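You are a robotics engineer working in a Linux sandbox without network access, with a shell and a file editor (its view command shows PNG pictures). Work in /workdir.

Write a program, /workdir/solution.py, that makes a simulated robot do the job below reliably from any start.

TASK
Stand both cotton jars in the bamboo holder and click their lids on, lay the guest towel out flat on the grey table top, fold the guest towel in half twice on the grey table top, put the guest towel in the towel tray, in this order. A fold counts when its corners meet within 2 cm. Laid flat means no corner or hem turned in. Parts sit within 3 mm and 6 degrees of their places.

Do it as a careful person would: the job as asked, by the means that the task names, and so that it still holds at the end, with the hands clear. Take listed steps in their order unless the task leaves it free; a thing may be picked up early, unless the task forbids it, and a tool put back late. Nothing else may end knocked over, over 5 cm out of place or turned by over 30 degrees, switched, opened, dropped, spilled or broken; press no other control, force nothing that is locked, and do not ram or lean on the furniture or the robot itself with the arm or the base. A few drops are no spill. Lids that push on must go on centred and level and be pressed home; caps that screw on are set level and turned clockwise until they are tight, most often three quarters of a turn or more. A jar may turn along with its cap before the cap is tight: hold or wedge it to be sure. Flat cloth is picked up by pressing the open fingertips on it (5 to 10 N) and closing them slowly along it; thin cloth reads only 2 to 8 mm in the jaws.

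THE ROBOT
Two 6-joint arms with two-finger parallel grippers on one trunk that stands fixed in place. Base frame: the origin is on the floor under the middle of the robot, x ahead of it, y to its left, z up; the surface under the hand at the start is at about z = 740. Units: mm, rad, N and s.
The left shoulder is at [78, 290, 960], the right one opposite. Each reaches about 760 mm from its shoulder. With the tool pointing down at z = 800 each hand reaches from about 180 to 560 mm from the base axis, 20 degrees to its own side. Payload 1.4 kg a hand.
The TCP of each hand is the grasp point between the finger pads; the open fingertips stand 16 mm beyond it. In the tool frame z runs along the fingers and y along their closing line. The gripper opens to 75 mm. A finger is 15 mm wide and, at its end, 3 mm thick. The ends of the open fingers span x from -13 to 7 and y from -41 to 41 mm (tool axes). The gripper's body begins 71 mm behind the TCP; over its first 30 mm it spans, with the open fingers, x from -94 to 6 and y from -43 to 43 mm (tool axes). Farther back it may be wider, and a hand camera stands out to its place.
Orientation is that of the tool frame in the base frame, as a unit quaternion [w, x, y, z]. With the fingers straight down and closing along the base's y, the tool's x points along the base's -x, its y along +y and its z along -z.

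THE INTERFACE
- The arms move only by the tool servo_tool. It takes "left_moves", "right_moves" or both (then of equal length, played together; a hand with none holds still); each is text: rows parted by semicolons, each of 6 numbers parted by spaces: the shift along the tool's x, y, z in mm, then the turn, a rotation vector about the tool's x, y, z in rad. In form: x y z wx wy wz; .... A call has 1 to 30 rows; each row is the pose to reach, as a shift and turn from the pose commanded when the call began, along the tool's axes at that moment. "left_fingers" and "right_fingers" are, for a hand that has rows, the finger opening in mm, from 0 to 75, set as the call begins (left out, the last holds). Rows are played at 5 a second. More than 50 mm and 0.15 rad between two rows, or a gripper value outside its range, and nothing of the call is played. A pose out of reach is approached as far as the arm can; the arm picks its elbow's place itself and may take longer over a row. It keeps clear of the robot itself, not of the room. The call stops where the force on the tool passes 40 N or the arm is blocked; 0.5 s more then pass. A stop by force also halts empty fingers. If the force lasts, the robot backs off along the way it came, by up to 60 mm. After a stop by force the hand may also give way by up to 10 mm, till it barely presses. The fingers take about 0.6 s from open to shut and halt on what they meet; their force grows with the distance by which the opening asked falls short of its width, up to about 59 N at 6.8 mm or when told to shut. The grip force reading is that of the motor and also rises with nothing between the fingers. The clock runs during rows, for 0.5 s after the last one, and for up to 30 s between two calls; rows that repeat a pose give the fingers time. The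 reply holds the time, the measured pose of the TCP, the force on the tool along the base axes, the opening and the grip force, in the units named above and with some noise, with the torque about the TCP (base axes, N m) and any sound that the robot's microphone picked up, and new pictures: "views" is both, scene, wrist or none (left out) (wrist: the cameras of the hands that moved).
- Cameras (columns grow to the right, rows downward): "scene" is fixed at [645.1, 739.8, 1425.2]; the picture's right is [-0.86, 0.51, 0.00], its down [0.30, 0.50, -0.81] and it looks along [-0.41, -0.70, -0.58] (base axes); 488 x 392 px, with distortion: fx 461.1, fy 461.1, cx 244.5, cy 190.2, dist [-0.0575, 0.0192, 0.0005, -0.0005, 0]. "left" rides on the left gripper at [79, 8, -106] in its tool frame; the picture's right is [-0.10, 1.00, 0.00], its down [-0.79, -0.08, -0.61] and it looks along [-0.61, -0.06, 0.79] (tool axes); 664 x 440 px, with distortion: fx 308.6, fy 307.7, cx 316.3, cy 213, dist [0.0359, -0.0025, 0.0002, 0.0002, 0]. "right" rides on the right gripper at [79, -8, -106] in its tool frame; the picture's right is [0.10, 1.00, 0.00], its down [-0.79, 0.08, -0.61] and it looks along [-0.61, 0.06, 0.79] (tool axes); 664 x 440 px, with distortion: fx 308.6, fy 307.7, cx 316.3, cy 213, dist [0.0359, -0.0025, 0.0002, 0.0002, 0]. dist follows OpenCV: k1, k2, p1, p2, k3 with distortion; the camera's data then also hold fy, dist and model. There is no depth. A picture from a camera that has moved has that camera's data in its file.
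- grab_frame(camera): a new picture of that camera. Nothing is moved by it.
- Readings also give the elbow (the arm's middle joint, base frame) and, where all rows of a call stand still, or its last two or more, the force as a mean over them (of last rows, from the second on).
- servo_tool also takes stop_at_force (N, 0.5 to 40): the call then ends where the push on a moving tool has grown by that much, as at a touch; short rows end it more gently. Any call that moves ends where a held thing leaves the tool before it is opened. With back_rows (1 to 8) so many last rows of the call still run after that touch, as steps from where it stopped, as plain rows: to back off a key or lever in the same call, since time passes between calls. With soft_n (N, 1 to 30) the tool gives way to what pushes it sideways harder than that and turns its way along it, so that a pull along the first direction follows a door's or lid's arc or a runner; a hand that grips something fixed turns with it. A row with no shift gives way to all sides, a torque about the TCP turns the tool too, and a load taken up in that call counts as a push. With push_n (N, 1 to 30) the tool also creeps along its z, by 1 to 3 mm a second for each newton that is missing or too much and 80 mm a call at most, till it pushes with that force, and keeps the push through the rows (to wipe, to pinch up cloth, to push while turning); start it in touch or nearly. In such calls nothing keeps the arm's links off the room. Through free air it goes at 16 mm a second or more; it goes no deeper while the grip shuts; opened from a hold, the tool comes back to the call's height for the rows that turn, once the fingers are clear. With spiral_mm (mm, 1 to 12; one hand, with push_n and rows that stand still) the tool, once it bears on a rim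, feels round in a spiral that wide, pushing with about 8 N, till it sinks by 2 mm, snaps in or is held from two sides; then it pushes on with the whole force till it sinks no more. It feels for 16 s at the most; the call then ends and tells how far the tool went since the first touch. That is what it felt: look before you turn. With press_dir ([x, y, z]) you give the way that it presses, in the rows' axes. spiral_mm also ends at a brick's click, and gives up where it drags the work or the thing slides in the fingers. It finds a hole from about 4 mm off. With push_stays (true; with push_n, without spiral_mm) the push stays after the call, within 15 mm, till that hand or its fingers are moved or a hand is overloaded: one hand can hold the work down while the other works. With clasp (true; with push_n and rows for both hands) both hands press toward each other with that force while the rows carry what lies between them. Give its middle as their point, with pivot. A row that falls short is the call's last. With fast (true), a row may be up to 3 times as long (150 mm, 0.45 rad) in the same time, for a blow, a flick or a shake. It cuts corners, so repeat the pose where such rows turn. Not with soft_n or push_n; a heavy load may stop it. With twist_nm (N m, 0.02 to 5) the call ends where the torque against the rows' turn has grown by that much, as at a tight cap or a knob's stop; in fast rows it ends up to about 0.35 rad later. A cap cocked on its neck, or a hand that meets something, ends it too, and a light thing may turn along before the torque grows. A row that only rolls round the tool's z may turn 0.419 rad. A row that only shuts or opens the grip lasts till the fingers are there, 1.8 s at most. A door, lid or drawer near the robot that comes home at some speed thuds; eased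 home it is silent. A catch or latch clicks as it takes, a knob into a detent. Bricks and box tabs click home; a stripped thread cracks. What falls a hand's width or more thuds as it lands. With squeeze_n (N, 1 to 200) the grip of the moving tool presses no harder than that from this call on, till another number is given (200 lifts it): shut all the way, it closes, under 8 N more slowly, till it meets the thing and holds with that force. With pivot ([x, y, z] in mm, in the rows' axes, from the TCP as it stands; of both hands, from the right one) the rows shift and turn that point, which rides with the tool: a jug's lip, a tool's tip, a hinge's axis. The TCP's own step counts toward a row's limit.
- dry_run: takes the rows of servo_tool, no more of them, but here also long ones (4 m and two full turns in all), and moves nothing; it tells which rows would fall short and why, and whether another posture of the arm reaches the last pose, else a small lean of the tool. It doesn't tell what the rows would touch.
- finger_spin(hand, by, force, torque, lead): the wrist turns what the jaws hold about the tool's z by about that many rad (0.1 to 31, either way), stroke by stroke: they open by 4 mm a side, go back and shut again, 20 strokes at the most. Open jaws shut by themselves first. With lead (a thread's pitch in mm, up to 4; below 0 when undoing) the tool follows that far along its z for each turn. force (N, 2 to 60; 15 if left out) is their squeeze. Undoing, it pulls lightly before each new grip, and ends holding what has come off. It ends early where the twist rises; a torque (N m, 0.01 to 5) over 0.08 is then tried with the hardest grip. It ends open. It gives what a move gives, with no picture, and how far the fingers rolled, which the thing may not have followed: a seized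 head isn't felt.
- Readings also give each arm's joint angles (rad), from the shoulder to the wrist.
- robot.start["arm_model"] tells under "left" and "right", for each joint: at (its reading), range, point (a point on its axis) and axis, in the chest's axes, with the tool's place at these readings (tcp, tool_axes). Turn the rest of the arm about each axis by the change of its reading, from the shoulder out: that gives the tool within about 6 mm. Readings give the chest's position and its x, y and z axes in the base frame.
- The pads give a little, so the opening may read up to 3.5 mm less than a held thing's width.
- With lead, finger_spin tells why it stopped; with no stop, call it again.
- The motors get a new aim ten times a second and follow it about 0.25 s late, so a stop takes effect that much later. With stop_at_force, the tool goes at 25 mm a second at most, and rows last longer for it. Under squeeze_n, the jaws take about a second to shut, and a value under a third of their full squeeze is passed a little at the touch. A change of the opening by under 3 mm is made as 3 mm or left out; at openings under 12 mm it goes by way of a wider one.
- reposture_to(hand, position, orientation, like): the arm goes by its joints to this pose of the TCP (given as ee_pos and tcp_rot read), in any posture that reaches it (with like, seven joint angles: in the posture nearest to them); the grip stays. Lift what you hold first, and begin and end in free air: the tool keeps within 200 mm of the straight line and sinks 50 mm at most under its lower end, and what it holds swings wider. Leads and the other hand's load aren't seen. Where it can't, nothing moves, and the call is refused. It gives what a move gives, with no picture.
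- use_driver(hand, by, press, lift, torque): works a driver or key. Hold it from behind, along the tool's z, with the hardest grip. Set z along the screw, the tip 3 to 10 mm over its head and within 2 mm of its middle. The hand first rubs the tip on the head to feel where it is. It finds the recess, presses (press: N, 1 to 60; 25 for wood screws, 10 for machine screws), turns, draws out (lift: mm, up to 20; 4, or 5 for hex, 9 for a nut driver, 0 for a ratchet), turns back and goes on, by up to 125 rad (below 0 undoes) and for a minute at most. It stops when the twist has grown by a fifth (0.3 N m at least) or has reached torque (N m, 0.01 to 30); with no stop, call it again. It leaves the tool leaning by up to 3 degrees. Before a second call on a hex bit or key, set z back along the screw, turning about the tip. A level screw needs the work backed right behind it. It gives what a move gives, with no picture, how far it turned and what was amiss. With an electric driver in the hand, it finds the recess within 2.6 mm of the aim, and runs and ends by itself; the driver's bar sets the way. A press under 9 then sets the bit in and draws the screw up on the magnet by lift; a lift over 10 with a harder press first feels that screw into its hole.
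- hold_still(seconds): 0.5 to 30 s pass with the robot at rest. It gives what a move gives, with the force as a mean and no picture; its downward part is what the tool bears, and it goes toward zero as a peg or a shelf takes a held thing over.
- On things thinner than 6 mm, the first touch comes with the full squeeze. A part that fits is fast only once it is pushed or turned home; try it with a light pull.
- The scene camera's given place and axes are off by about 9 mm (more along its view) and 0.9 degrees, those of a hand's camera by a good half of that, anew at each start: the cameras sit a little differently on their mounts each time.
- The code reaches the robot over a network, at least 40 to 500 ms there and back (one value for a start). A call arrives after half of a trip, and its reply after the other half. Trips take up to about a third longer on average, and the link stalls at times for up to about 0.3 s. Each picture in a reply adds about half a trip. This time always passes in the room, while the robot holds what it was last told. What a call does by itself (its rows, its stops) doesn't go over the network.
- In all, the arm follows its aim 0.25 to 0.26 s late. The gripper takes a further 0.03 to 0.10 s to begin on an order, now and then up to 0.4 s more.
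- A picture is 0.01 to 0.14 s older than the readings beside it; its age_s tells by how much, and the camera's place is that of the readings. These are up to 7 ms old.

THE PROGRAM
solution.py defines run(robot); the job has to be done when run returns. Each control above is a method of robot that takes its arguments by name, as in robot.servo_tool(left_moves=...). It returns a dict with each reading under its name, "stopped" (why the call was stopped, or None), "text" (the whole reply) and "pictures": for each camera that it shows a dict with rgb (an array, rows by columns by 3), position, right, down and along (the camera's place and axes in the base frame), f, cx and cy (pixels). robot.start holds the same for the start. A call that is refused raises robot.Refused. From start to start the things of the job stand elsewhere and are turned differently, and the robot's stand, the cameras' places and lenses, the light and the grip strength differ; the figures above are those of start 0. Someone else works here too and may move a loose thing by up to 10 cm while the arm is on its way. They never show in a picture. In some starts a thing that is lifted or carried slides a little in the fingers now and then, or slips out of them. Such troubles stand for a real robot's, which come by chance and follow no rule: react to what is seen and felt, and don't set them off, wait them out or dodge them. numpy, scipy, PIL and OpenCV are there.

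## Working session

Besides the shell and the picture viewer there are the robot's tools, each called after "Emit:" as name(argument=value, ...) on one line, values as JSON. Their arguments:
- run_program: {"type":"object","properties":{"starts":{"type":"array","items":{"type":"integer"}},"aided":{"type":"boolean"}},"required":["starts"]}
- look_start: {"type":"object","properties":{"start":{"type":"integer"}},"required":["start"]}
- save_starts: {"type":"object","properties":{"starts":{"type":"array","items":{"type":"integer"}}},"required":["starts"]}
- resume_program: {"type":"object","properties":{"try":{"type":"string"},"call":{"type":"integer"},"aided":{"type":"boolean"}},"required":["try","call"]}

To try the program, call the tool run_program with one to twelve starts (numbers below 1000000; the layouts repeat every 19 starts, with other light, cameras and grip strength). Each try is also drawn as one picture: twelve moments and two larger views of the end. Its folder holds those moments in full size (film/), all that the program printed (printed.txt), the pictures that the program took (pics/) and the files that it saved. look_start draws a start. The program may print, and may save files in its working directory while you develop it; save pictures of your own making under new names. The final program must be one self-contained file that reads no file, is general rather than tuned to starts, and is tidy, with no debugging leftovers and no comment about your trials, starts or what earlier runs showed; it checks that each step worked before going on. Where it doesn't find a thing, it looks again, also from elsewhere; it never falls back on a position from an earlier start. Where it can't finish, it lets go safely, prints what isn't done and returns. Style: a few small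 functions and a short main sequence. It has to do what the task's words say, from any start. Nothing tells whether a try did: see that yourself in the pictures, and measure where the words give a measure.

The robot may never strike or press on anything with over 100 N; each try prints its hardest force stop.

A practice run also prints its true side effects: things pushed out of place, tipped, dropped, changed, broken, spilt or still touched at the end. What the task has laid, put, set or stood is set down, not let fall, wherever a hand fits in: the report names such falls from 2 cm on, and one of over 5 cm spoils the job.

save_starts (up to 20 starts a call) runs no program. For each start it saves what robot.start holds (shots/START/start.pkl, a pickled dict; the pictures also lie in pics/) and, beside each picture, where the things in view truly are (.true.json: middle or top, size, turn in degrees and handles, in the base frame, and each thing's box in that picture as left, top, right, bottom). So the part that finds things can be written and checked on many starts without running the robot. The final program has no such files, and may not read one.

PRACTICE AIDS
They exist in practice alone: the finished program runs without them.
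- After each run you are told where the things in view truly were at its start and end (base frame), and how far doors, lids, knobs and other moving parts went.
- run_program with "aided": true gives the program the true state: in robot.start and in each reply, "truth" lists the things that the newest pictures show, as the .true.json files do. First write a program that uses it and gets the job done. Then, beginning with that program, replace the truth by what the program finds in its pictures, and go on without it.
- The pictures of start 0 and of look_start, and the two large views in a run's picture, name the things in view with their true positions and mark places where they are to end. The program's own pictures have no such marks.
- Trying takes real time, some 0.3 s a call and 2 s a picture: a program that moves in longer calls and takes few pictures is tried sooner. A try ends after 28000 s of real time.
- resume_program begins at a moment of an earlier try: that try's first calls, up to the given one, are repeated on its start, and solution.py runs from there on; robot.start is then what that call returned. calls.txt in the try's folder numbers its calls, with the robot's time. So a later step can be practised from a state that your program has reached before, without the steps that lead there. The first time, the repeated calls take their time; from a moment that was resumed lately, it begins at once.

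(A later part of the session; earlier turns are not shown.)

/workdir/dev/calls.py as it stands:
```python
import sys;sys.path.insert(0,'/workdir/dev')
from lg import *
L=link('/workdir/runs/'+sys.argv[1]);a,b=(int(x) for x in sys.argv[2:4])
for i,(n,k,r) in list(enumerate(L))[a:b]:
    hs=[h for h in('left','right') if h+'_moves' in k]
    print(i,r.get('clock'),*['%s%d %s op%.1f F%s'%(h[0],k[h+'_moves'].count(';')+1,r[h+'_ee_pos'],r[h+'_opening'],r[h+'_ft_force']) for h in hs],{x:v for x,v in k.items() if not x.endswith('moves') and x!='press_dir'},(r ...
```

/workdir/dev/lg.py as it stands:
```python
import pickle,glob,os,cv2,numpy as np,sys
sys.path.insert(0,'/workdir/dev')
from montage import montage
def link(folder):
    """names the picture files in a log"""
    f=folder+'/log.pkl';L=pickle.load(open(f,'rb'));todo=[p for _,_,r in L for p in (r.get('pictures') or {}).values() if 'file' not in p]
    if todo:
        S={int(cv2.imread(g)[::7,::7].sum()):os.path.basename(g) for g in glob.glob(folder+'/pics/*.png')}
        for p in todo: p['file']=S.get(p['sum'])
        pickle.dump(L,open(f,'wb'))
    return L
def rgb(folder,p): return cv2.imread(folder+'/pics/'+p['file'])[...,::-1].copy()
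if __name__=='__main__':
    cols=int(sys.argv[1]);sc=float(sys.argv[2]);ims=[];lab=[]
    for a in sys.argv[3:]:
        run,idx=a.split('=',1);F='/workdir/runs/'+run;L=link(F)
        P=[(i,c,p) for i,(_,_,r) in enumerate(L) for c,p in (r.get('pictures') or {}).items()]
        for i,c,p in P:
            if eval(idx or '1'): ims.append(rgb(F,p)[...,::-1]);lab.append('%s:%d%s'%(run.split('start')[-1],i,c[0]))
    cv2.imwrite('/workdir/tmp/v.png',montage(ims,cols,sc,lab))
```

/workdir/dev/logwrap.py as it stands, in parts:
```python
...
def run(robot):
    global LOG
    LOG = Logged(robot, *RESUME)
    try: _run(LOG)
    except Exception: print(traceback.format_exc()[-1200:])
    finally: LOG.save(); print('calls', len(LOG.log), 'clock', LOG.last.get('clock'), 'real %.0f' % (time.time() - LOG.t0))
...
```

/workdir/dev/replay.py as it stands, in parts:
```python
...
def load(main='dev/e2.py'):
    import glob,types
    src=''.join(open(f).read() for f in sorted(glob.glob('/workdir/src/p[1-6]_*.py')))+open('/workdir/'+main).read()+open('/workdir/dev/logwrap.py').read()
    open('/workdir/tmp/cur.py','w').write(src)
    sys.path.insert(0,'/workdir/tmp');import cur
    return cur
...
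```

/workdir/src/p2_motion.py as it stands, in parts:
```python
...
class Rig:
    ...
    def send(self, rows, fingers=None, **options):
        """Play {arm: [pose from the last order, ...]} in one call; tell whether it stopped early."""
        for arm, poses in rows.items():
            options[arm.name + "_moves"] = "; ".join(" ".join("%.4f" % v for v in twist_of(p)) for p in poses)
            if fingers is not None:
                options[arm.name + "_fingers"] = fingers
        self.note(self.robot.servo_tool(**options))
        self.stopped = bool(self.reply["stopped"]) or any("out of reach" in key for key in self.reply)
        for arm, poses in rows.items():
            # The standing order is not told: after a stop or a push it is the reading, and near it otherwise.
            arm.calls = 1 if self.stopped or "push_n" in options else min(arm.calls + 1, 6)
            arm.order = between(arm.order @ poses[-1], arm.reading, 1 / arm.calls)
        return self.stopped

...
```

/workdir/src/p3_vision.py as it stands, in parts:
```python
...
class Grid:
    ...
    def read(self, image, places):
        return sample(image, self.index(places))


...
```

Emit:
run_program(starts=[0,1,5,11,15,16,18,3], aided=true)

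```text
start 0: the program ran to its end; ended at 218 s after 59 calls; force stops 0; side effects: none; picture: runs/014_start0/film.png
truly, at the start (base frame, mm): bamboo holder middle [527.0, 192.0, 750.0], turned -112.0 degrees; cotton bud jar middle [230.0, 400.0, 775.0], turned 92.0 degrees; cotton pad jar middle [349.0, 171.0, 775.0], turned 56.0 degrees; bamboo lid middle [243.0, 314.0, 754.0], turned -116.0 degrees; bamboo lid middle [349.0, 297.0, 754.0], turned -87.0 degrees; guest towel middle [405.0, -76.0, 758.0], its own corners [[349.0, -105.0, 743.0], [450.0, -182.0, 743.0], [497.0, 75.0, 743.0], [314.0, -78.0, 775.0]], 33% lying open; grey table top top [538.0, -100.0, 740.0], turned -90.0 degrees; tray top [388.0, -475.0, 746.0], turned -90.0 degrees; towel tray middle [388.0, -475.0, 752.0], turned -90.0 degrees
truly, at the end (base frame, mm): bamboo holder middle [529.0, 192.0, 750.0], turned -113.0 degrees; cotton bud jar middle [230.0, 400.0, 775.0], turned 92.0 degrees; cotton pad jar middle [546.0, 231.0, 783.0], turned 72.0 degrees; bamboo lid middle [243.0, 314.0, 754.0], turned -116.0 degrees; bamboo lid middle [349.0, 297.0, 754.0], turned -87.0 degrees; guest towel middle [405.0, -76.0, 758.0], its own corners [[349.0, -105.0, 743.0], [450.0, -182.0, 743.0], [497.0, 75.0, 743.0], [314.0, -78.0, 775.0]], 33% lying open; grey table top top [538.0, -100.0, 740.0], turned -90.0 degrees; tray top [388.0, -475.0, 746.0], turned -90.0 degrees; towel tray middle [388.0, -475.0, 752.0], turned -90.0 degrees
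.move({arm: [backed(arm.pose, 45)]})
    ~~~~~~~~^^^^^^^^^^^^^^^^^^^^^^^^^^^^^^^
  File "solution.py", line 308, in move
    return self.play({arm: poses[1:] + poses[-1:] * rest for arm, poses in steps.items()}, **options)
           ~~~~~~~~~^^^^^^^^^^^^^^^^^^^^^^^^^^^^^^^^^^^^^^^^^^^^^^^^^^^^^^^^^^^^^^^^^^^^^^^^^^^^^^^^^
  File "solution.py", line 295, in play
    if self.send({arm: [inverse(arm.order) @ arm.built(pose) for pose in poses[begin:begin + 30]]
       ~~~~~~~~~^^^^^^^^^^^^^^^^^^^^^^^^^^^^^^^^^^^^^^^^^^^^^^^^^^^^^^^^^^^^^^^^^^^^^^^^^^^^^^^^^
                  for arm, poses in steps.items()}, **options):
                  ^^^^^^^^^^^^^^^^^^^^^^^^^^^^^^^^^^^^^^^^^^^^
  File "solution.py", line 281, in send
    self.note(self.robot.servo_tool(**options))
              ~~~~~~~~~~~~~~~~~~~~~^^^^^^^^^^^
  File "solution.py", line 1300, in call
    else: r = getattr(s.robot, name)(**k)
              ~~~~~~~~~~~~~~~~~~~~~~^^^^^
           ~~~~~~~~~~~~^^
Refused: row 1 steps farther than a row can; nothing moved

calls 59 clock 218.0 real 367

start 1: the program ran to its end; ended at 236 s after 58 calls; force stops 0; side effects: none; picture: runs/014_start1/film.png
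truly, at the start (base frame, mm): bamboo holder middle [661.0, -259.0, 750.0], turned -36.0 degrees; cotton bud jar middle [356.0, -96.0, 775.0], turned 7.0 degrees; cotton pad jar middle [633.0, 7.0, 775.0], turned 111.0 degrees; bamboo lid middle [517.0, 49.0, 754.0], turned 102.0 degrees; bamboo lid middle [570.0, 180.0, 754.0], turned 22.0 degrees; guest towel middle [300.0, -327.0, 757.0], its own corners [[257.0, -285.0, 743.0], [216.0, -403.0, 743.0], [480.0, -371.0, 743.0], [268.0, -199.0, 752.0]], 37% lying open; grey table top top [380.0, -380.0, 740.0], turned -135.0 degrees; towel tray middle [9.0, -540.0, 752.0], turned -135.0 degrees
truly, at the end (base frame, mm): bamboo holder middle [733.0, -255.0, 750.0], turned -36.0 degrees; cotton bud jar middle [697.0, -229.0, 783.0], turned -21.0 degrees; cotton pad jar middle [766.0, -280.0, 783.0], turned 84.0 degrees; bamboo lid middle [514.0, 54.0, 754.0], turned 98.0 degrees; bamboo lid middle [570.0, 180.0, 754.0], turned 22.0 degrees; guest towel middle [300.0, -327.0, 757.0], its own corners [[257.0, -285.0, 743.0], [216.0, -403.0, 743.0], [480.0, -371.0, 743.0], [268.0, -199.0, 752.0]], 37% lying open
Traceback (most recent call last):
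  File "solution.py", line 1308, in run
    try: _run(LOG)
         ~~~~^^^^^
  File "solution.py", line 1268, in run
    fill_holder(scene, ("lid",))
    ~~~~~~~~~~~^^^^^^^^^^^^^^^^^
  File "solution.py", line 1256, in fill_holder
    fill_pocket(scene, kinds, max(empty, key=lambda k: reach_to(scene, pockets(scene)[k])))
    ~~~~~~~~~~~^^^^^^^^^^^^^^^^^^^^^^^^^^^^^^^^^^^^^^^^^^^^^^^^^^^^^^^^^^^^^^^^^^^^^^^^^^^^
  File "solution.py", line 1218, in fill_pocket
    raise Failed("no hand can bring a %s to the holder" % loose[0].kind)
<run_path>.Failed: no hand can bring a lid to the holder

calls 59 clock 235.6 real 403

start 5: the program ran to its end; ended at 258 s after 63 calls; force stops 0; side effects: cj lid0 is still touched; picture: runs/014_start5/film.png
truly, at the start (base frame, mm): bamboo holder middle [599.0, 333.0, 750.0], turned 74.0 degrees; cotton bud jar middle [275.0, 384.0, 775.0], turned -85.0 degrees; cotton pad jar middle [381.0, 274.0, 775.0], turned 166.0 degrees; bamboo lid middle [194.0, 399.0, 754.0], turned -8.0 degrees; bamboo lid middle [254.0, 213.0, 754.0], turned 53.0 degrees; guest towel middle [418.0, 78.0, 758.0], its own corners [[357.0, 92.0, 743.0], [402.0, -33.0, 743.0], [576.0, 176.0, 743.0], [311.0, 115.0, 768.0]], 34% lying open; grey table top top [488.0, 50.0, 740.0], turned -90.0 degrees; tray top [338.0, -325.0, 746.0], turned -90.0 degrees; towel tray middle [338.0, -325.0, 752.0], turned -90.0 degrees
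truly, at the end (base frame, mm): bamboo holder middle [618.0, 336.0, 750.0], turned 74.0 degrees; cotton bud jar middle [607.0, 295.0, 783.0], turned -153.0 degrees; cotton pad jar middle [630.0, 378.0, 783.0], turned -180.0 degrees; bamboo lid middle [596.0, 295.0, 832.0], turned -32.0 degrees; bamboo lid middle [630.0, 378.0, 826.0], turned 150.0 degrees; guest towel middle [418.0, 78.0, 758.0], its own corners [[357.0, 92.0, 743.0], [402.0, -33.0, 743.0], [576.0, 176.0, 743.0], [311.0, 115.0, 768.0]], 34% lying open; grey table top top [488.0, 50.0, 740.0], turned -90.0 degrees; tray top [338.0, -325.0, 746.0], turned -90.0 degrees; towel tray middle [338.0, -325.0, 752.0], turned -90.0 degrees; pack of toilet rolls middle [738.0, 570.0, 840.0], turned -95.0 degrees
: [upright_at(arm, place - 2 * UP, plan.put_yaw)]}, step=3, stop_at_force=force)
  File "solution.py", line 308, in move
    return self.play({arm: poses[1:] + poses[-1:] * rest for arm, poses in steps.items()}, **options)
           ~~~~~~~~~^^^^^^^^^^^^^^^^^^^^^^^^^^^^^^^^^^^^^^^^^^^^^^^^^^^^^^^^^^^^^^^^^^^^^^^^^^^^^^^^^
  File "solution.py", line 295, in play
    if self.send({arm: [inverse(arm.order) @ arm.built(pose) for pose in poses[begin:begin + 30]]
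       ~~~~~~~~~^^^^^^^^^^^^^^^^^^^^^^^^^^^^^^^^^^^^^^^^^^^^^^^^^^^^^^^^^^^^^^^^^^^^^^^^^^^^^^^^^
                  for arm, poses in steps.items()}, **options):
                  ^^^^^^^^^^^^^^^^^^^^^^^^^^^^^^^^^^^^^^^^^^^^
  File "solution.py", line 281, in send
    self.note(self.robot.servo_tool(**options))
              ~~~~~~~~~~~~~~~~~~~~~^^^^^^^^^^^
  File "solution.py", line 1300, in call
    else: r = getattr(s.robot, name)(**k)
              ~~~~~~~~~~~~~~~~~~~~~~^^^^^
           ~~~~~~~~~~~~^^
Refused: row 1 steps farther than a row can; nothing moved

calls 63 clock 257.4 real 386

start 11: the program ran to its end; ended at 244 s after 65 calls; force stops 0; side effects: none; picture: runs/014_start11/film.png
truly, at the start (base frame, mm): bamboo holder middle [607.0, 335.0, 750.0], turned 56.0 degrees; cotton bud jar middle [273.0, 422.0, 775.0], turned -51.0 degrees; cotton pad jar middle [416.0, 393.0, 775.0], turned -167.0 degrees; bamboo lid middle [342.0, 190.0, 754.0], turned -106.0 degrees; bamboo lid middle [313.0, 319.0, 754.0], turned -6.0 degrees; guest towel middle [460.0, -5.0, 759.0], its own corners [[412.0, -36.0, 743.0], [526.0, -90.0, 743.0], [503.0, 169.0, 743.0], [350.0, -48.0, 770.0]], 31% lying open; grey table top top [538.0, 0.0, 740.0], turned -90.0 degrees; tray top [388.0, -375.0, 746.0], turned -90.0 degrees; towel tray middle [388.0, -375.0, 752.0], turned -90.0 degrees
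truly, at the end (base frame, mm): bamboo holder middle [577.0, 326.0, 750.0], turned 64.0 degrees; cotton bud jar middle [559.0, 287.0, 783.0], turned -104.0 degrees; cotton pad jar middle [611.0, 367.0, 782.0], turned 163.0 degrees; bamboo lid middle [294.0, 222.0, 754.0], turned -98.0 degrees; bamboo lid middle [313.0, 319.0, 754.0], turned -6.0 degrees; guest towel middle [460.0, -5.0, 759.0], its own corners [[412.0, -36.0, 743.0], [526.0, -90.0, 743.0], [503.0, 169.0, 743.0], [350.0, -48.0, 770.0]], 31% lying open; grey table top top [538.0, 0.0, 740.0], turned -90.0 degrees; tray top [388.0, -375.0, 746.0], turned -90.0 degrees
^^^^^^^^^^^^^^^^^^^^^^^^^^^^^^^^^^^^^^^^^^^^^^^^^^^^^^^^^^^^^^^^^^^^^^^^^^^^^^^^
  File "solution.py", line 308, in move
    return self.play({arm: poses[1:] + poses[-1:] * rest for arm, poses in steps.items()}, **options)
           ~~~~~~~~~^^^^^^^^^^^^^^^^^^^^^^^^^^^^^^^^^^^^^^^^^^^^^^^^^^^^^^^^^^^^^^^^^^^^^^^^^^^^^^^^^
  File "solution.py", line 295, in play
    if self.send({arm: [inverse(arm.order) @ arm.built(pose) for pose in poses[begin:begin + 30]]
       ~~~~~~~~~^^^^^^^^^^^^^^^^^^^^^^^^^^^^^^^^^^^^^^^^^^^^^^^^^^^^^^^^^^^^^^^^^^^^^^^^^^^^^^^^^
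                  for arm, poses in steps.items()}, **options):
                  ^^^^^^^^^^^^^^^^^^^^^^^^^^^^^^^^^^^^^^^^^^^^
  File "solution.py", line 281, in send
    self.note(self.robot.servo_tool(**options))
              ~~~~~~~~~~~~~~~~~~~~~^^^^^^^^^^^
  File "solution.py", line 1300, in call
    else: r = getattr(s.robot, name)(**k)
              ~~~~~~~~~~~~~~~~~~~~~~^^^^^
           ~~~~~~~~~~~~^^
Refused: row 1 steps farther than a row can; nothing moved

calls 65 clock 243.8 real 387

start 15: the program ran to its end; ended at 234 s after 67 calls; force stops 0; side effects: none; picture: runs/014_start15/film.png
truly, at the start (base frame, mm): bamboo holder middle [680.0, 36.0, 750.0], turned -77.0 degrees; cotton bud jar middle [397.0, 246.0, 775.0], turned -120.0 degrees; cotton pad jar middle [372.0, 142.0, 775.0], turned -106.0 degrees; bamboo lid middle [351.0, 371.0, 754.0], turned 48.0 degrees; bamboo lid middle [297.0, 113.0, 754.0], turned 91.0 degrees; guest towel middle [505.0, -171.0, 758.0], its own corners [[441.0, -168.0, 743.0], [499.0, -283.0, 743.0], [655.0, -65.0, 743.0], [392.0, -120.0, 764.0]], 34% lying open; grey table top top [588.0, -150.0, 740.0], turned -90.0 degrees; tray top [438.0, -525.0, 746.0], turned -90.0 degrees
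truly, at the end (base frame, mm): bamboo holder middle [680.0, 36.0, 750.0], turned -77.0 degrees; cotton bud jar middle [397.0, 246.0, 775.0], turned -120.0 degrees; cotton pad jar middle [434.0, 145.0, 775.0], turned -111.0 degrees; bamboo lid middle [351.0, 371.0, 754.0], turned 48.0 degrees; bamboo lid middle [297.0, 113.0, 754.0], turned 91.0 degrees; guest towel middle [505.0, -171.0, 758.0], its own corners [[441.0, -168.0, 743.0], [499.0, -283.0, 743.0], [655.0, -65.0, 743.0], [392.0, -120.0, 764.0]], 34% lying open; grey table top top [588.0, -150.0, 740.0], turned -90.0 degrees; tray top [438.0, -525.0, 746.0], turned -90.0 degrees
^^^^^^^^^^^^^^^^^^^^^^^^^^^^^^^^^^^^^^^^^^^^^^^^^^^^^^^^^^^^^^^^^^^^^^^^^^^^^^^^
  File "solution.py", line 308, in move
    return self.play({arm: poses[1:] + poses[-1:] * rest for arm, poses in steps.items()}, **options)
           ~~~~~~~~~^^^^^^^^^^^^^^^^^^^^^^^^^^^^^^^^^^^^^^^^^^^^^^^^^^^^^^^^^^^^^^^^^^^^^^^^^^^^^^^^^
  File "solution.py", line 295, in play
    if self.send({arm: [inverse(arm.order) @ arm.built(pose) for pose in poses[begin:begin + 30]]
       ~~~~~~~~~^^^^^^^^^^^^^^^^^^^^^^^^^^^^^^^^^^^^^^^^^^^^^^^^^^^^^^^^^^^^^^^^^^^^^^^^^^^^^^^^^
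                  for arm, poses in steps.items()}, **options):
                  ^^^^^^^^^^^^^^^^^^^^^^^^^^^^^^^^^^^^^^^^^^^^
  File "solution.py", line 281, in send
    self.note(self.robot.servo_tool(**options))
              ~~~~~~~~~~~~~~~~~~~~~^^^^^^^^^^^
  File "solution.py", line 1300, in call
    else: r = getattr(s.robot, name)(**k)
              ~~~~~~~~~~~~~~~~~~~~~~^^^^^
           ~~~~~~~~~~~~^^
Refused: row 1 steps farther than a row can; nothing moved

calls 67 clock 233.7 real 360

start 16: the program ran to its end; ended at 272 s after 65 calls; force stops 0; side effects: none; picture: runs/014_start16/film.png
truly, at the start (base frame, mm): bamboo holder middle [714.0, 41.0, 750.0], turned -174.0 degrees; cotton bud jar middle [523.0, 13.0, 775.0], turned 166.0 degrees; cotton pad jar middle [363.0, 129.0, 775.0], turned -152.0 degrees; bamboo lid middle [268.0, 195.0, 754.0], turned -102.0 degrees; bamboo lid middle [394.0, -55.0, 754.0], turned 27.0 degrees; guest towel middle [489.0, -247.0, 759.0], its own corners [[423.0, -239.0, 743.0], [491.0, -357.0, 743.0], [631.0, -153.0, 743.0], [375.0, -214.0, 770.0]], 31% lying open; grey table top top [588.0, -250.0, 740.0], turned -90.0 degrees; tray top [438.0, -625.0, 746.0], turned -90.0 degrees
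truly, at the end (base frame, mm): bamboo holder middle [647.0, 89.0, 750.0], turned 177.0 degrees; cotton bud jar middle [509.0, 79.0, 775.0], turned 164.0 degrees; cotton pad jar middle [373.0, 126.0, 775.0], turned -151.0 degrees; bamboo lid middle [268.0, 195.0, 754.0], turned -102.0 degrees; bamboo lid middle [394.0, -55.0, 754.0], turned 27.0 degrees; guest towel middle [489.0, -247.0, 759.0], its own corners [[423.0, -239.0, 743.0], [491.0, -357.0, 743.0], [631.0, -153.0, 743.0], [375.0, -214.0, 770.0]], 31% lying open; grey table top top [588.0, -250.0, 740.0], turned -90.0 degrees; tray top [438.0, -625.0, 746.0], turned -90.0 degrees; pack of toilet rolls middle [838.0, 270.0, 840.0], turned -95.0 degrees
^^^^^^^^^^^^^^^^^^^^^^^^^^^^^^^^^^^^^^^^^^^^^^^^^^^^^^^^^^^^^^^^^^^^^^^^^^^^^^^^
  File "solution.py", line 308, in move
    return self.play({arm: poses[1:] + poses[-1:] * rest for arm, poses in steps.items()}, **options)
           ~~~~~~~~~^^^^^^^^^^^^^^^^^^^^^^^^^^^^^^^^^^^^^^^^^^^^^^^^^^^^^^^^^^^^^^^^^^^^^^^^^^^^^^^^^
  File "solution.py", line 295, in play
    if self.send({arm: [inverse(arm.order) @ arm.built(pose) for pose in poses[begin:begin + 30]]
       ~~~~~~~~~^^^^^^^^^^^^^^^^^^^^^^^^^^^^^^^^^^^^^^^^^^^^^^^^^^^^^^^^^^^^^^^^^^^^^^^^^^^^^^^^^
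                  for arm, poses in steps.items()}, **options):
                  ^^^^^^^^^^^^^^^^^^^^^^^^^^^^^^^^^^^^^^^^^^^^
  File "solution.py", line 281, in send
    self.note(self.robot.servo_tool(**options))
              ~~~~~~~~~~~~~~~~~~~~~^^^^^^^^^^^
  File "solution.py", line 1300, in call
    else: r = getattr(s.robot, name)(**k)
              ~~~~~~~~~~~~~~~~~~~~~~^^^^^
           ~~~~~~~~~~~~^^
Refused: row 1 steps farther than a row can; nothing moved

calls 65 clock 272.1 real 437

start 18: the program ran to its end; ended at 186 s after 46 calls; force stops 0; side effects: none; picture: runs/014_start18/film.png
truly, at the start (base frame, mm): bamboo holder middle [494.0, 511.0, 750.0], turned 144.0 degrees; cotton bud jar middle [327.0, 457.0, 775.0], turned -162.0 degrees; cotton pad jar middle [286.0, 268.0, 775.0], turned 21.0 degrees; bamboo lid middle [227.0, 420.0, 754.0], turned -130.0 degrees; bamboo lid middle [268.0, 570.0, 754.0], turned 47.0 degrees; guest towel middle [385.0, 127.0, 758.0], its own corners [[336.0, 100.0, 743.0], [436.0, 29.0, 743.0], [477.0, 271.0, 743.0], [287.0, 108.0, 776.0]], 32% lying open; grey table top top [488.0, 100.0, 740.0], turned -90.0 degrees; tray top [338.0, -275.0, 746.0], turned -90.0 degrees; towel tray middle [338.0, -275.0, 752.0], turned -90.0 degrees
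truly, at the end (base frame, mm): bamboo holder middle [492.0, 509.0, 750.0], turned 143.0 degrees; cotton bud jar middle [488.0, 450.0, 779.0], turned 92.0 degrees; cotton pad jar middle [459.0, 535.0, 783.0], turned 60.0 degrees; bamboo lid middle [227.0, 420.0, 754.0], turned -130.0 degrees; bamboo lid middle [454.0, 431.0, 761.0], turned -95.0 degrees; guest towel middle [385.0, 127.0, 758.0], its own corners [[336.0, 100.0, 743.0], [436.0, 29.0, 743.0], [477.0, 271.0, 743.0], [287.0, 108.0, 776.0]], 32% lying open; grey table top top [488.0, 100.0, 740.0], turned -90.0 degrees; tray top [338.0, -275.0, 746.0], turned -90.0 degrees; towel tray middle [338.0, -275.0, 752.0], turned -90.0 degrees; pack of toilet rolls middle [738.0, 620.0, 840.0], turned -95.0 degrees
Traceback (most recent call last):
  File "solution.py", line 1256, in fill_holder
    fill_pocket(scene, kinds, max(empty, key=lambda k: reach_to(scene, pockets(scene)[k])))
    ~~~~~~~~~~~^^^^^^^^^^^^^^^^^^^^^^^^^^^^^^^^^^^^^^^^^^^^^^^^^^^^^^^^^^^^^^^^^^^^^^^^^^^^
  File "solution.py", line 1226, in fill_pocket
    confirm(scene, plan.thing)
    ~~~~~~~^^^^^^^^^^^^^^^^^^^
  File "solution.py", line 1246, in confirm
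    raise Lost(thing)
<run_path>.Lost: <<run_path>.Thing object at 0x7fedef7a8450>

During handling of the above exception, another exception occurred:

Traceback (most recent call last):
  File "solution.py", line 1308, in run
    try: _run(LOG)
         ~~~~^^^^^
  File "solution.py", line 1268, in run
    fill_holder(scene, ("lid",))
    ~~~~~~~~~~~^^^^^^^^^^^^^^^^^
  File "solution.py", line 1259, in fill_holder
    scene.search(lost.args[0], lost.args[1:])
    ~~~~~~~~~~~~^^^^^^^^^^^^^^^^^^^^^^^^^^^^^
  File "solution.py", line 922, in search
    raise Failed("the %s is not to be found" % thing.kind)
<run_path>.Failed: the lid is not to be found

calls 47 clock 185.3 real 291

start 3: the program ran to its end; ended at 345 s after 78 calls; force stops 0; side effects: cj lid1 is still touched; picture: runs/014_start3/film.png
truly, at the start (base frame, mm): bamboo holder middle [528.0, -135.0, 750.0], turned -165.0 degrees; cotton bud jar middle [588.0, 68.0, 775.0], turned 72.0 degrees; cotton pad jar middle [691.0, -86.0, 775.0], turned -125.0 degrees; bamboo lid middle [336.0, -29.0, 754.0], turned -161.0 degrees; bamboo lid middle [383.0, 39.0, 754.0], turned -58.0 degrees; guest towel middle [315.0, -297.0, 758.0], its own corners [[265.0, -260.0, 743.0], [259.0, -389.0, 743.0], [493.0, -296.0, 743.0], [232.0, -220.0, 779.0]], 31% lying open; grey table top top [380.0, -380.0, 740.0], turned -135.0 degrees; tray top [9.0, -540.0, 746.0], turned -135.0 degrees; towel tray middle [9.0, -540.0, 752.0], turned -135.0 degrees
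truly, at the end (base frame, mm): bamboo holder middle [543.0, -126.0, 750.0], turned -166.0 degrees; cotton bud jar middle [586.0, -116.0, 783.0], turned 55.0 degrees; cotton pad jar middle [502.0, -136.0, 783.0], turned -153.0 degrees; bamboo lid middle [586.0, -116.0, 826.0], turned 172.0 degrees; bamboo lid middle [501.0, -136.0, 828.0], turned -79.0 degrees; guest towel middle [315.0, -297.0, 758.0], its own corners [[265.0, -260.0, 743.0], [259.0, -389.0, 743.0], [493.0, -296.0, 743.0], [232.0, -220.0, 779.0]], 31% lying open; grey table top top [380.0, -380.0, 740.0], turned -135.0 degrees; tray top [9.0, -540.0, 746.0], turned -135.0 degrees; pack of toilet rolls middle [925.0, -190.0, 840.0], turned -140.0 degrees
: [upright_at(arm, place - 2 * UP, plan.put_yaw)]}, step=3, stop_at_force=force)
  File "solution.py", line 308, in move
    return self.play({arm: poses[1:] + poses[-1:] * rest for arm, poses in steps.items()}, **options)
           ~~~~~~~~~^^^^^^^^^^^^^^^^^^^^^^^^^^^^^^^^^^^^^^^^^^^^^^^^^^^^^^^^^^^^^^^^^^^^^^^^^^^^^^^^^
  File "solution.py", line 295, in play
    if self.send({arm: [inverse(arm.order) @ arm.built(pose) for pose in poses[begin:begin + 30]]
       ~~~~~~~~~^^^^^^^^^^^^^^^^^^^^^^^^^^^^^^^^^^^^^^^^^^^^^^^^^^^^^^^^^^^^^^^^^^^^^^^^^^^^^^^^^
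                  for arm, poses in steps.items()}, **options):
                  ^^^^^^^^^^^^^^^^^^^^^^^^^^^^^^^^^^^^^^^^^^^^
  File "solution.py", line 281, in send
    self.note(self.robot.servo_tool(**options))
              ~~~~~~~~~~~~~~~~~~~~~^^^^^^^^^^^
  File "solution.py", line 1300, in call
    else: r = getattr(s.robot, name)(**k)
              ~~~~~~~~~~~~~~~~~~~~~~^^^^^
           ~~~~~~~~~~~~^^
Refused: row 1 steps farther than a row can; nothing moved

calls 78 clock 345.0 real 529
```

```bash
cd /workdir; python3 - <<'E'
p='/workdir/dev/logwrap.py';s=open(p).read()
s=s.replace("except Exception: print(traceback.format_exc()[-1200:])","except Exception as e: open('err.txt', 'w').write(traceback.format_exc()); print(repr(e)[:100], [f.name for f in traceback.extract_tb(e.__traceback__)][2:8])")
open(p,'w').write(s)
E
for s in 0 5 11; do echo == $s; cut -c1-170 runs/014_start$s/dbg.txt | tail -n +2| grep -v "take\|at grip"; done
```

```text
== 0
[9] PLAN green jar left [ 10.  -22.1  -7.1] 0.3 [0. 0. 0.]
[15] held green jar [ 3.   0.2 -5.7] [-1.1 -1.4  2.9] [0.52, 0.42, 0.42]
[15] support holder 1.2 [543.4 196.9 740. ]
[17] down False [-1.6  1.1  4.4] [-4.6  0.8  7.8] 
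[18] spiral [-0.5 -1.6  5.1] [ 5.5  1.9 10.1] {'the left tool went since the first touch': [1.5, -1.5, 0.7]}
[19] down False [-1.  -1.1  3.4] [ 2.3  1.5 17.9] 
[21] holder 1.9
[21] confirm False
[23] PLAN white jar left [ 10.   -0.4 -16.9] 1.8 [0. 0. 0.]
[26] lost
[27] PLAN white jar left [ 10.   -0.6 -17. ] 1.8 [0. 0. 0.]
[30] lost
[31] PLAN white jar left [ 10.   -0.6 -17. ] 1.8 [0. 0. 0.]
[34] lost
[35] PLAN white jar left [ 10.   -0.6 -17. ] 1.8 [0. 0. 0.]
[38] lost
[39] PLAN white jar left [ 10.   -0.7 -17. ] 1.8 [0. 0. 0.]
[42] lost
[43] PLAN white jar left [ 10.   -0.5 -17. ] 1.8 [0. 0. 0.]
[46] lost
[47] PLAN white jar left [ 10.   -0.5 -17. ] 1.8 [0. 0. 0.]
[50] lost
[51] PLAN white jar left [ 10.   -0.6 -17. ] 1.8 [0. 0. 0.]
[54] lost
[55] PLAN white jar left [ 10.   -0.5 -17. ] 1.8 [0. 0. 0.]
== 5
[9] PLAN green jar left [30.  -5.   7.4] 1.0 [0. 0. 0.]
[15] held green jar [ 3.1  0.3 -3.7] [ 0.7 -0.8  4.7] [0.46, 0.46]
[15] support holder 0.8 [598.2 329.6 740. ]
[17] down False [-1.   0.9  0.4] [-1.1  0.3  2.6] 
[19] holder 1.6
[19] confirm [-0.8 -0.6  0. ]
[19] PLAN white jar left [20.  66.2 -1.2] 1.5 [0. 0. 0.]
[22] lost
[23] PLAN white jar left [20.  66.  -1.2] 1.5 [0. 0. 0.]
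[28] held white jar [ 0.9 -0.1 -4.5] [ 0.3 -0.3 12.1] [0.56, 0.54, 0.52]
[28] support holder 2.5 [599.7 332.3 740. ]
[30] down False [-1.9 -0.3  0.8] [ 6.5 -0.5  6.7] 
[32] holder 1.6
[32] confirm [-0.1  0.   0. ]
[32] PLAN lid left [ 30.  -84.8   7.4] 2.1 [0. 0. 0.]
[37] held lid [-1.1 -0.2 -1.9] [-0.3  0.2 -3.9] [0.92, 0.9, 0.92]
[37] support green jar 3.2 [611.  374.3 748. ]
[39] down False [ 0.7 -0.5  0.1] [4.5 1.4 6.3] 
[40] click 24 [619.8 375.9 836.4] [-2.6 -0.8 19.9] {'heard': 'snap'}
[42] holder None
[42] confirm [14.9  0.5  0. ]
[45] RELAY lid left [-10.   21.4   7.6] [396.7 344.9 740. ]
[50] held lid [ 0.2 -0.1 -1.2] [-0.   0.3 -0.9] [1.0, 1.0, 1.0]
[52] down False [-1.9  0.2 -0.2] [-1.3  0.5  2.6] 
[54] PLAN lid left [30.   7.6 -0.8] 1.0 [0. 0. 0.]
[59] held lid [ 2.2  0.2 -1.8] [ 0.5  0.4 -2.1] [0.92, 0.92, 0.92]
[59] support white jar 0.5 [600.5 292.6 748. ]
[61] down False [-8.8 -1.   4.8] [-5.5 -0.1  5.5] 
[62] spiral [-5.1  1.4  3. ] [-7.2 -0.8 10.1] {'the left tool went since the first touch': [3.0, 0.6, -0.5]}
== 11
[9] PLAN green jar left [30.  16.1  7.9] 1.0 [0. 0. 0.]
[11] lost
[12] PLAN green jar left [30. 27.  8.] 1.0 [0. 0. 0.]
[17] held green jar [ 2.8  0.2 -3.4] [ 1.1 -0.4 -3. ] [0.51, 0.49]
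[17] support holder 1.0 [596.7 343.9 740. ]
[19] down False [-0.6  0.8  1.9] [-2.1 -0.3  4.7] 
[21] holder 0.5
[21] confirm [0.9 0.4 0. ]
[21] PLAN white jar left [10.  62.4  0.9] 0.9 [0. 0. 0.]
[26] held white jar [ 1.6 -0.2 -4.8] [-0.1 -0.5 12.1] [0.57, 0.53]
[26] support holder 6.2 [603.4 343.9 740. ]
[28] down False [-2.3 -0.9  2.5] [9.1 0.  7.2] 
[30] holder 7.4
[30] confirm [-0.4 -0.1  0. ]
[30] PLAN lid left [ 30.  -36.3   7.9] 1.3 [0. 0. 0.]
[31] lost
[32] PLAN lid left [ 30.  -36.3   7.8] 1.4 [0. 0. 0.]
[37] held lid [ 2.  -0.  -1.4] [0.7 1.  2.8] [0.93, 0.93, 0.89]
[37] support green jar 6.1 [619.5 377.9 748. ]
[39] down False [ 0.6 -0.2  3.6] [4.6 0.9 9.5] 
[40] click 24 [626.9 375.6 840.1] [-3.8 -0.8 19.4] 
[41] click 30 [657.5 379.3 834.7] [-3.3 -0.3 12.2] 
[42] click 36 [650.4 379.7 792. ] [-5.6 -0.7  2. ] 
[44] held lid [  5.4   0.1 -18. ] [-1.6 -0.5 -2.2] [0.42, 0.41, 0.41]
[44] support green jar None [619.5 377.9 748. ]
[50] held lid [-0.4 -0.1  0.4] [-2.9 -5.2 -3.4] [0.44, 0.45, 0.49]
[50] support green jar None [578.6 371.8 748. ]
[53] held lid [-1.8 -0.2  0.3] [-3.8 -2.7  4.4] [0.68, 0.65, 0.68]
[53] support green jar None [572.3 366.2 748. ]
[56] held lid [-0.4 -0.1  0.4] [-0.6 -0.4  3.9] [0.69, 0.65, 0.67]
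[56] support green jar None [572.3 366.2 748. ]
[60] held lid [-0.1 -0.   0.3] [-0.7 -0.2  5.6] [0.49, 0.49, 0.51]
[62] down True [-19.2  40.2  80.9] [-1.3 14.1  1.3] {'left hand out of reach, approached as far as the arm can': 'row 7 (row 7: the arm would meet the other arm; short by
[63] down True [-13.3  10.2  79.4] [-8.1  6.6  7.2] {'left hand out of reach, approached as far as the arm can': 'row 13 (row 13: the arm would meet the other arm; short 
```

```bash
cd /workdir; sed -i 's/arm.order = between(arm.order @ poses\[-1\], arm.reading, 1 \/ arm.calls)/arm.order = between(arm.reading, arm.order @ poses[-1], 1 - 1 \/ arm.calls)/' src/p2_motion.py; sed -n 12,20p runs/014_start0/dbg.txt; python3 dev/calls.py 014_start0 24 27 | cut -c1-200; for s in 18 15 16 1; do echo == $s; cut -c1-150 runs/014_start$s/dbg.txt | tail -n +2| grep -v "at grip" | awk -F'[][]' '$2<48'; done
```

```text
[21] confirm False
[23] PLAN white jar left [ 10.   -0.4 -16.9] 1.8 [0. 0. 0.]
[24] take white jar 0.5 [243.5 404.4 740. ]
[25] take white jar None [243.5 404.4 740. ]
[26] lost
[27] PLAN white jar left [ 10.   -0.6 -17. ] 1.8 [0. 0. 0.]
[28] take white jar 1.1 [244. 404. 740.]
[29] take white jar None [244. 404. 740.]
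[30] lost
24 126.1 l16 [210.6, 392.9, 874.8] op74.5 F[2.4, -0.4, 0.9] {'views': 'wrist', 'left_fingers': 75}  
25 128.6 l5 [218.6, 393.4, 832.4] op74.5 F[-1.5, 1.0, 2.5] {'views': 'wrist', 'left_fingers': 75}  
26 129.7 l1 [210.6, 391.2, 870.2] op74.5 F[-1.2, -2.6, -2.3] {}  
== 18
[9] PLAN white jar left [10.  30.9 21.9] 0.3 [0. 0. 0.]
[11] take white jar 0.5 [324.7 458.4 740. ]
[12] take white jar 0.6 [324.3 457.9 740. ]
[15] held white jar [ 2.6  0.3 -3.9] [ 0.1 -0.6 -2.2] [0.4, 0.43]
[15] support holder 0.3 [492.  512.8 740. ]
[17] down False [-1.8  0.6  2.1] [7.2 2.6 8. ] 
[19] holder 1.3
[19] confirm [ 0. -0.  0.]
[19] PLAN green jar left [ 0.  -7.9 31. ] 0.8 [0. 0. 0.]
[20] take green jar 0.6 [283.7 268.6 740. ]
[21] take green jar 0.7 [283.3 269.2 740. ]
[24] held green jar [ 2.2  0.6 -5.3] [  0.3  -2.1 -26. ] [0.58, 0.6, 0.56]
[24] support holder 0.9 [492.8 512.9 740. ]
[26] down False [-0.9 -1.   3.2] [6.6 3.9 7.8] 
[28] holder 9.2
[28] confirm [-0.2 -0.6  0. ]
[28] PLAN lid left [20. 53. 22.] 0.7 [0. 0. 0.]
[29] take lid 2.0 [263.7 572.  740. ]
[30] take lid 2.0 [265.2 573.5 740. ]
[33] held lid [ 1.8 -0.4 -0.7] [-0.7  0.2  1.4] [0.91, 0.91, 0.91]
[33] support white jar 8.7 [527.9 489.4 748. ]
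[35] down False [ 0.1 -1.   2.5] [ 4.6  2.7 10. ] 
[36] click 24 [522.5 485.8 841.2] [-6.8 -2.4 26.8] 
[37] click 30 [533.5 490.3 831.5] [-3.9 -1.8 33.3] {'heard': 'snap'}
[39] holder None
[39] confirm False
[43] lost
== 15
[9] PLAN green jar right [45.  54.3 24.7] 1.6 [-42.6 -19.6   0. ]
[11] take green jar 0.8 [378.4 144.1 740. ]
[12] take green jar 0.4 [378.2 143.8 740. ]
[17] down False [-0.1 -0.4  0.9] [ 0.  -0.5  1.8] 
[19] PLAN green jar right [45.  49.6 24.8] 1.6 [-42.6 -19.6   0. ]
[20] take green jar 2.2 [436.1 143.5 740. ]
[21] take green jar 0.5 [436.3 143.1 740. ]
[26] down False [ 0.   0.5 -0.4] [ 0.3 -0.1  2. ] 
[28] PLAN green jar right [45.  49.7 24.8] 1.6 [-43.1 -19.9   0. ]
[29] take green jar 2.1 [436.1 145.2 740. ]
[30] take green jar None [436.1 145.2 740. ]
[31] lost
[33] PLAN green jar right [45.  49.8 24.8] 1.6 [-43.2 -19.9   0. ]
[35] take green jar 1.7 [437.1 143.6 740. ]
[36] take green jar 0.8 [436.5 143.3 740. ]
[41] down False [ 0.4  0.3 -1.2] [-4.1 -4.6  1.8] 
[43] PLAN green jar right [45.  49.7 24.7] 1.6 [-43.2 -19.9   0. ]
[44] take green jar 3.1 [437.8 146.1 740. ]
[45] take green jar 0.7 [437.5 145.5 740. ]
== 16
[9] PLAN green jar left [ 45.  -45.  -17.6] 1.8 [-65.7  55.6   0. ]
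[11] take green jar 0.6 [356.4 128.9 740. ]
[12] take green jar 0.9 [356.6 128.1 740. ]
[15] held green jar [ 2.5 -0.3 -4.1] [-2.5 -1.8 -4.5] [0.46, 0.48, 0.47]
[15] support holder 0.5 [707.7  42.  740. ]
[17] down False [ 3.8 -1.1  1.9] [ 8.3 -4.6  4.7] 
[19] support holder 39.1 [679.4  86.2 740. ]
[22] down False [ 4.  -2.4  2.1] [-1.8  1.7  6.4] 
[24] PLAN white jar left [ 45.  -17.2 -18.1] 1.8 [-39.6  12.9   0. ]
[25] take white jar None [516.9  12.4 740. ]
[25] lost
[26] PLAN green jar left [ 45.  -45.1 -18. ] 1.8 [-41.5  13.5   0. ]
[27] take green jar 6.1 [362.4 126.2 740. ]
[28] take green jar 1.8 [362.  124.4 740. ]
[31] held green jar [ 2.9 -0.2 -3.8] [-1.7 -1.2 -4.8] [0.49, 0.48, 0.49]
[31] support holder None [681.  86. 740.]
[34] held green jar [-0.2  0.1  0.5] [-0.2 -0.8 -1.3] [0.51, 0.51, 0.51]
[34] support holder None [640.7  87.9 740. ]
[37] held green jar [-0.4  0.1  0.8] [-0.5 -1.  -7.6] [0.5, 0.5, 0.51]
[37] support holder None [641.   89.5 740. ]
[40] held green jar [-0.1  0.1  0.2] [-0.  -0.6  7. ] [0.47, 0.47, 0.47]
[40] support holder None [641.2  89.5 740. ]
[43] held green jar [-0.3  0.1  0.6] [-0.4 -1.  -0.9] [0.48, 0.5, 0.49]
[43] support holder None [640.7  89.6 740. ]
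[46] held green jar [-0.2  0.1  0.2] [  0.1  -0.5 -21. ] [0.44, 0.46, 0.47]
[46] support holder None [640.9  89.7 740. ]
== 1
[9] PLAN green jar right [45.  29.2  1.9] 1.6 [0. 0. 0.]
[11] take green jar 2.9 [617.4  14.2 740. ]
[12] take green jar 2.1 [619.1  15.4 740. ]
[15] support holder 1.9 [ 650.5 -251.6  740. ]
[17] down False [-2.7 -1.3 -3.1] [-1.1 -0.2  1.4] 
[19] holder 1.0
[19] confirm [ 0.1 -0.2  0. ]
[19] PLAN white jar right [30.  36.3  7.5] 1.0 [0. 0. 0.]
[20] take white jar 1.6 [343.6 -91.7 740. ]
[21] take white jar 1.8 [345.3 -91.1 740. ]
[24] held white jar [ 5.   0.2 -3.7] [0.6 0.1 3.7] [0.56, 0.56]
[24] support holder 0.5 [ 650.6 -252.5  740. ]
[26] down False [11.2  3.3  9.7] [ 0.8 -0.7 11.2] 
[27] spiral [15.4 -0.3 10.2] [ 2.6  3.5 10. ] {'the right tool went since the first touch': [3.1, 0.2, 0.0]}
[28] down False [14.5  0.6  8.2] [ 0.7  1.4 15.6] 
[29] spiral [13.9  4.9 10.9] [-8.5 -2.5 11.6] {'the right tool went since the first touch': [2.1, 1.7, 1.9]}
[31] held white jar [-0.3 -0.3  0.2] [-0.1 -0.4  2.4] [0.66, 0.64, 0.65]
[31] support holder 15.7 [ 666.3 -253.   740. ]
[32] held white jar [-0.1  0.1 -0. ] [ 0.1 -0.3 26.1] [0.59, 0.58]
[32] support holder 0.7 [ 665.6 -252.9  740. ]
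[34] down False [0.1 1.5 0.6] [3.  0.9 4.1] 
[36] holder 4.3
[36] confirm [-0.9  0.2  0. ]
[36] PLAN lid right [45.  38.7  2.1] 1.7 [0. 0. 0.]
[37] take lid 0.4 [503.8  54.9 740. ]
[38] take lid 1.8 [503.   56.6 740. ]
[41] held lid [-0.4  0.2 -0.8] [ 0.5 -0.   1.1] [0.9, 0.9]
[41] support green jar 1.7 [ 701.4 -275.4  748. ]
[43] down False [1.1 0.3 0.8] [-8.1  0.2  2.1] 
[44] click 24 [ 711.2 -274.3  838.9] [-0.9  0.  11. ] 
[45] click 30 [ 729.7 -273.4  836.1] [-1.7 -0.6 11.9] 
[46] click 36 [ 751.1 -272.2  834. ] [ 0.3 -0.9 13.2] 
```

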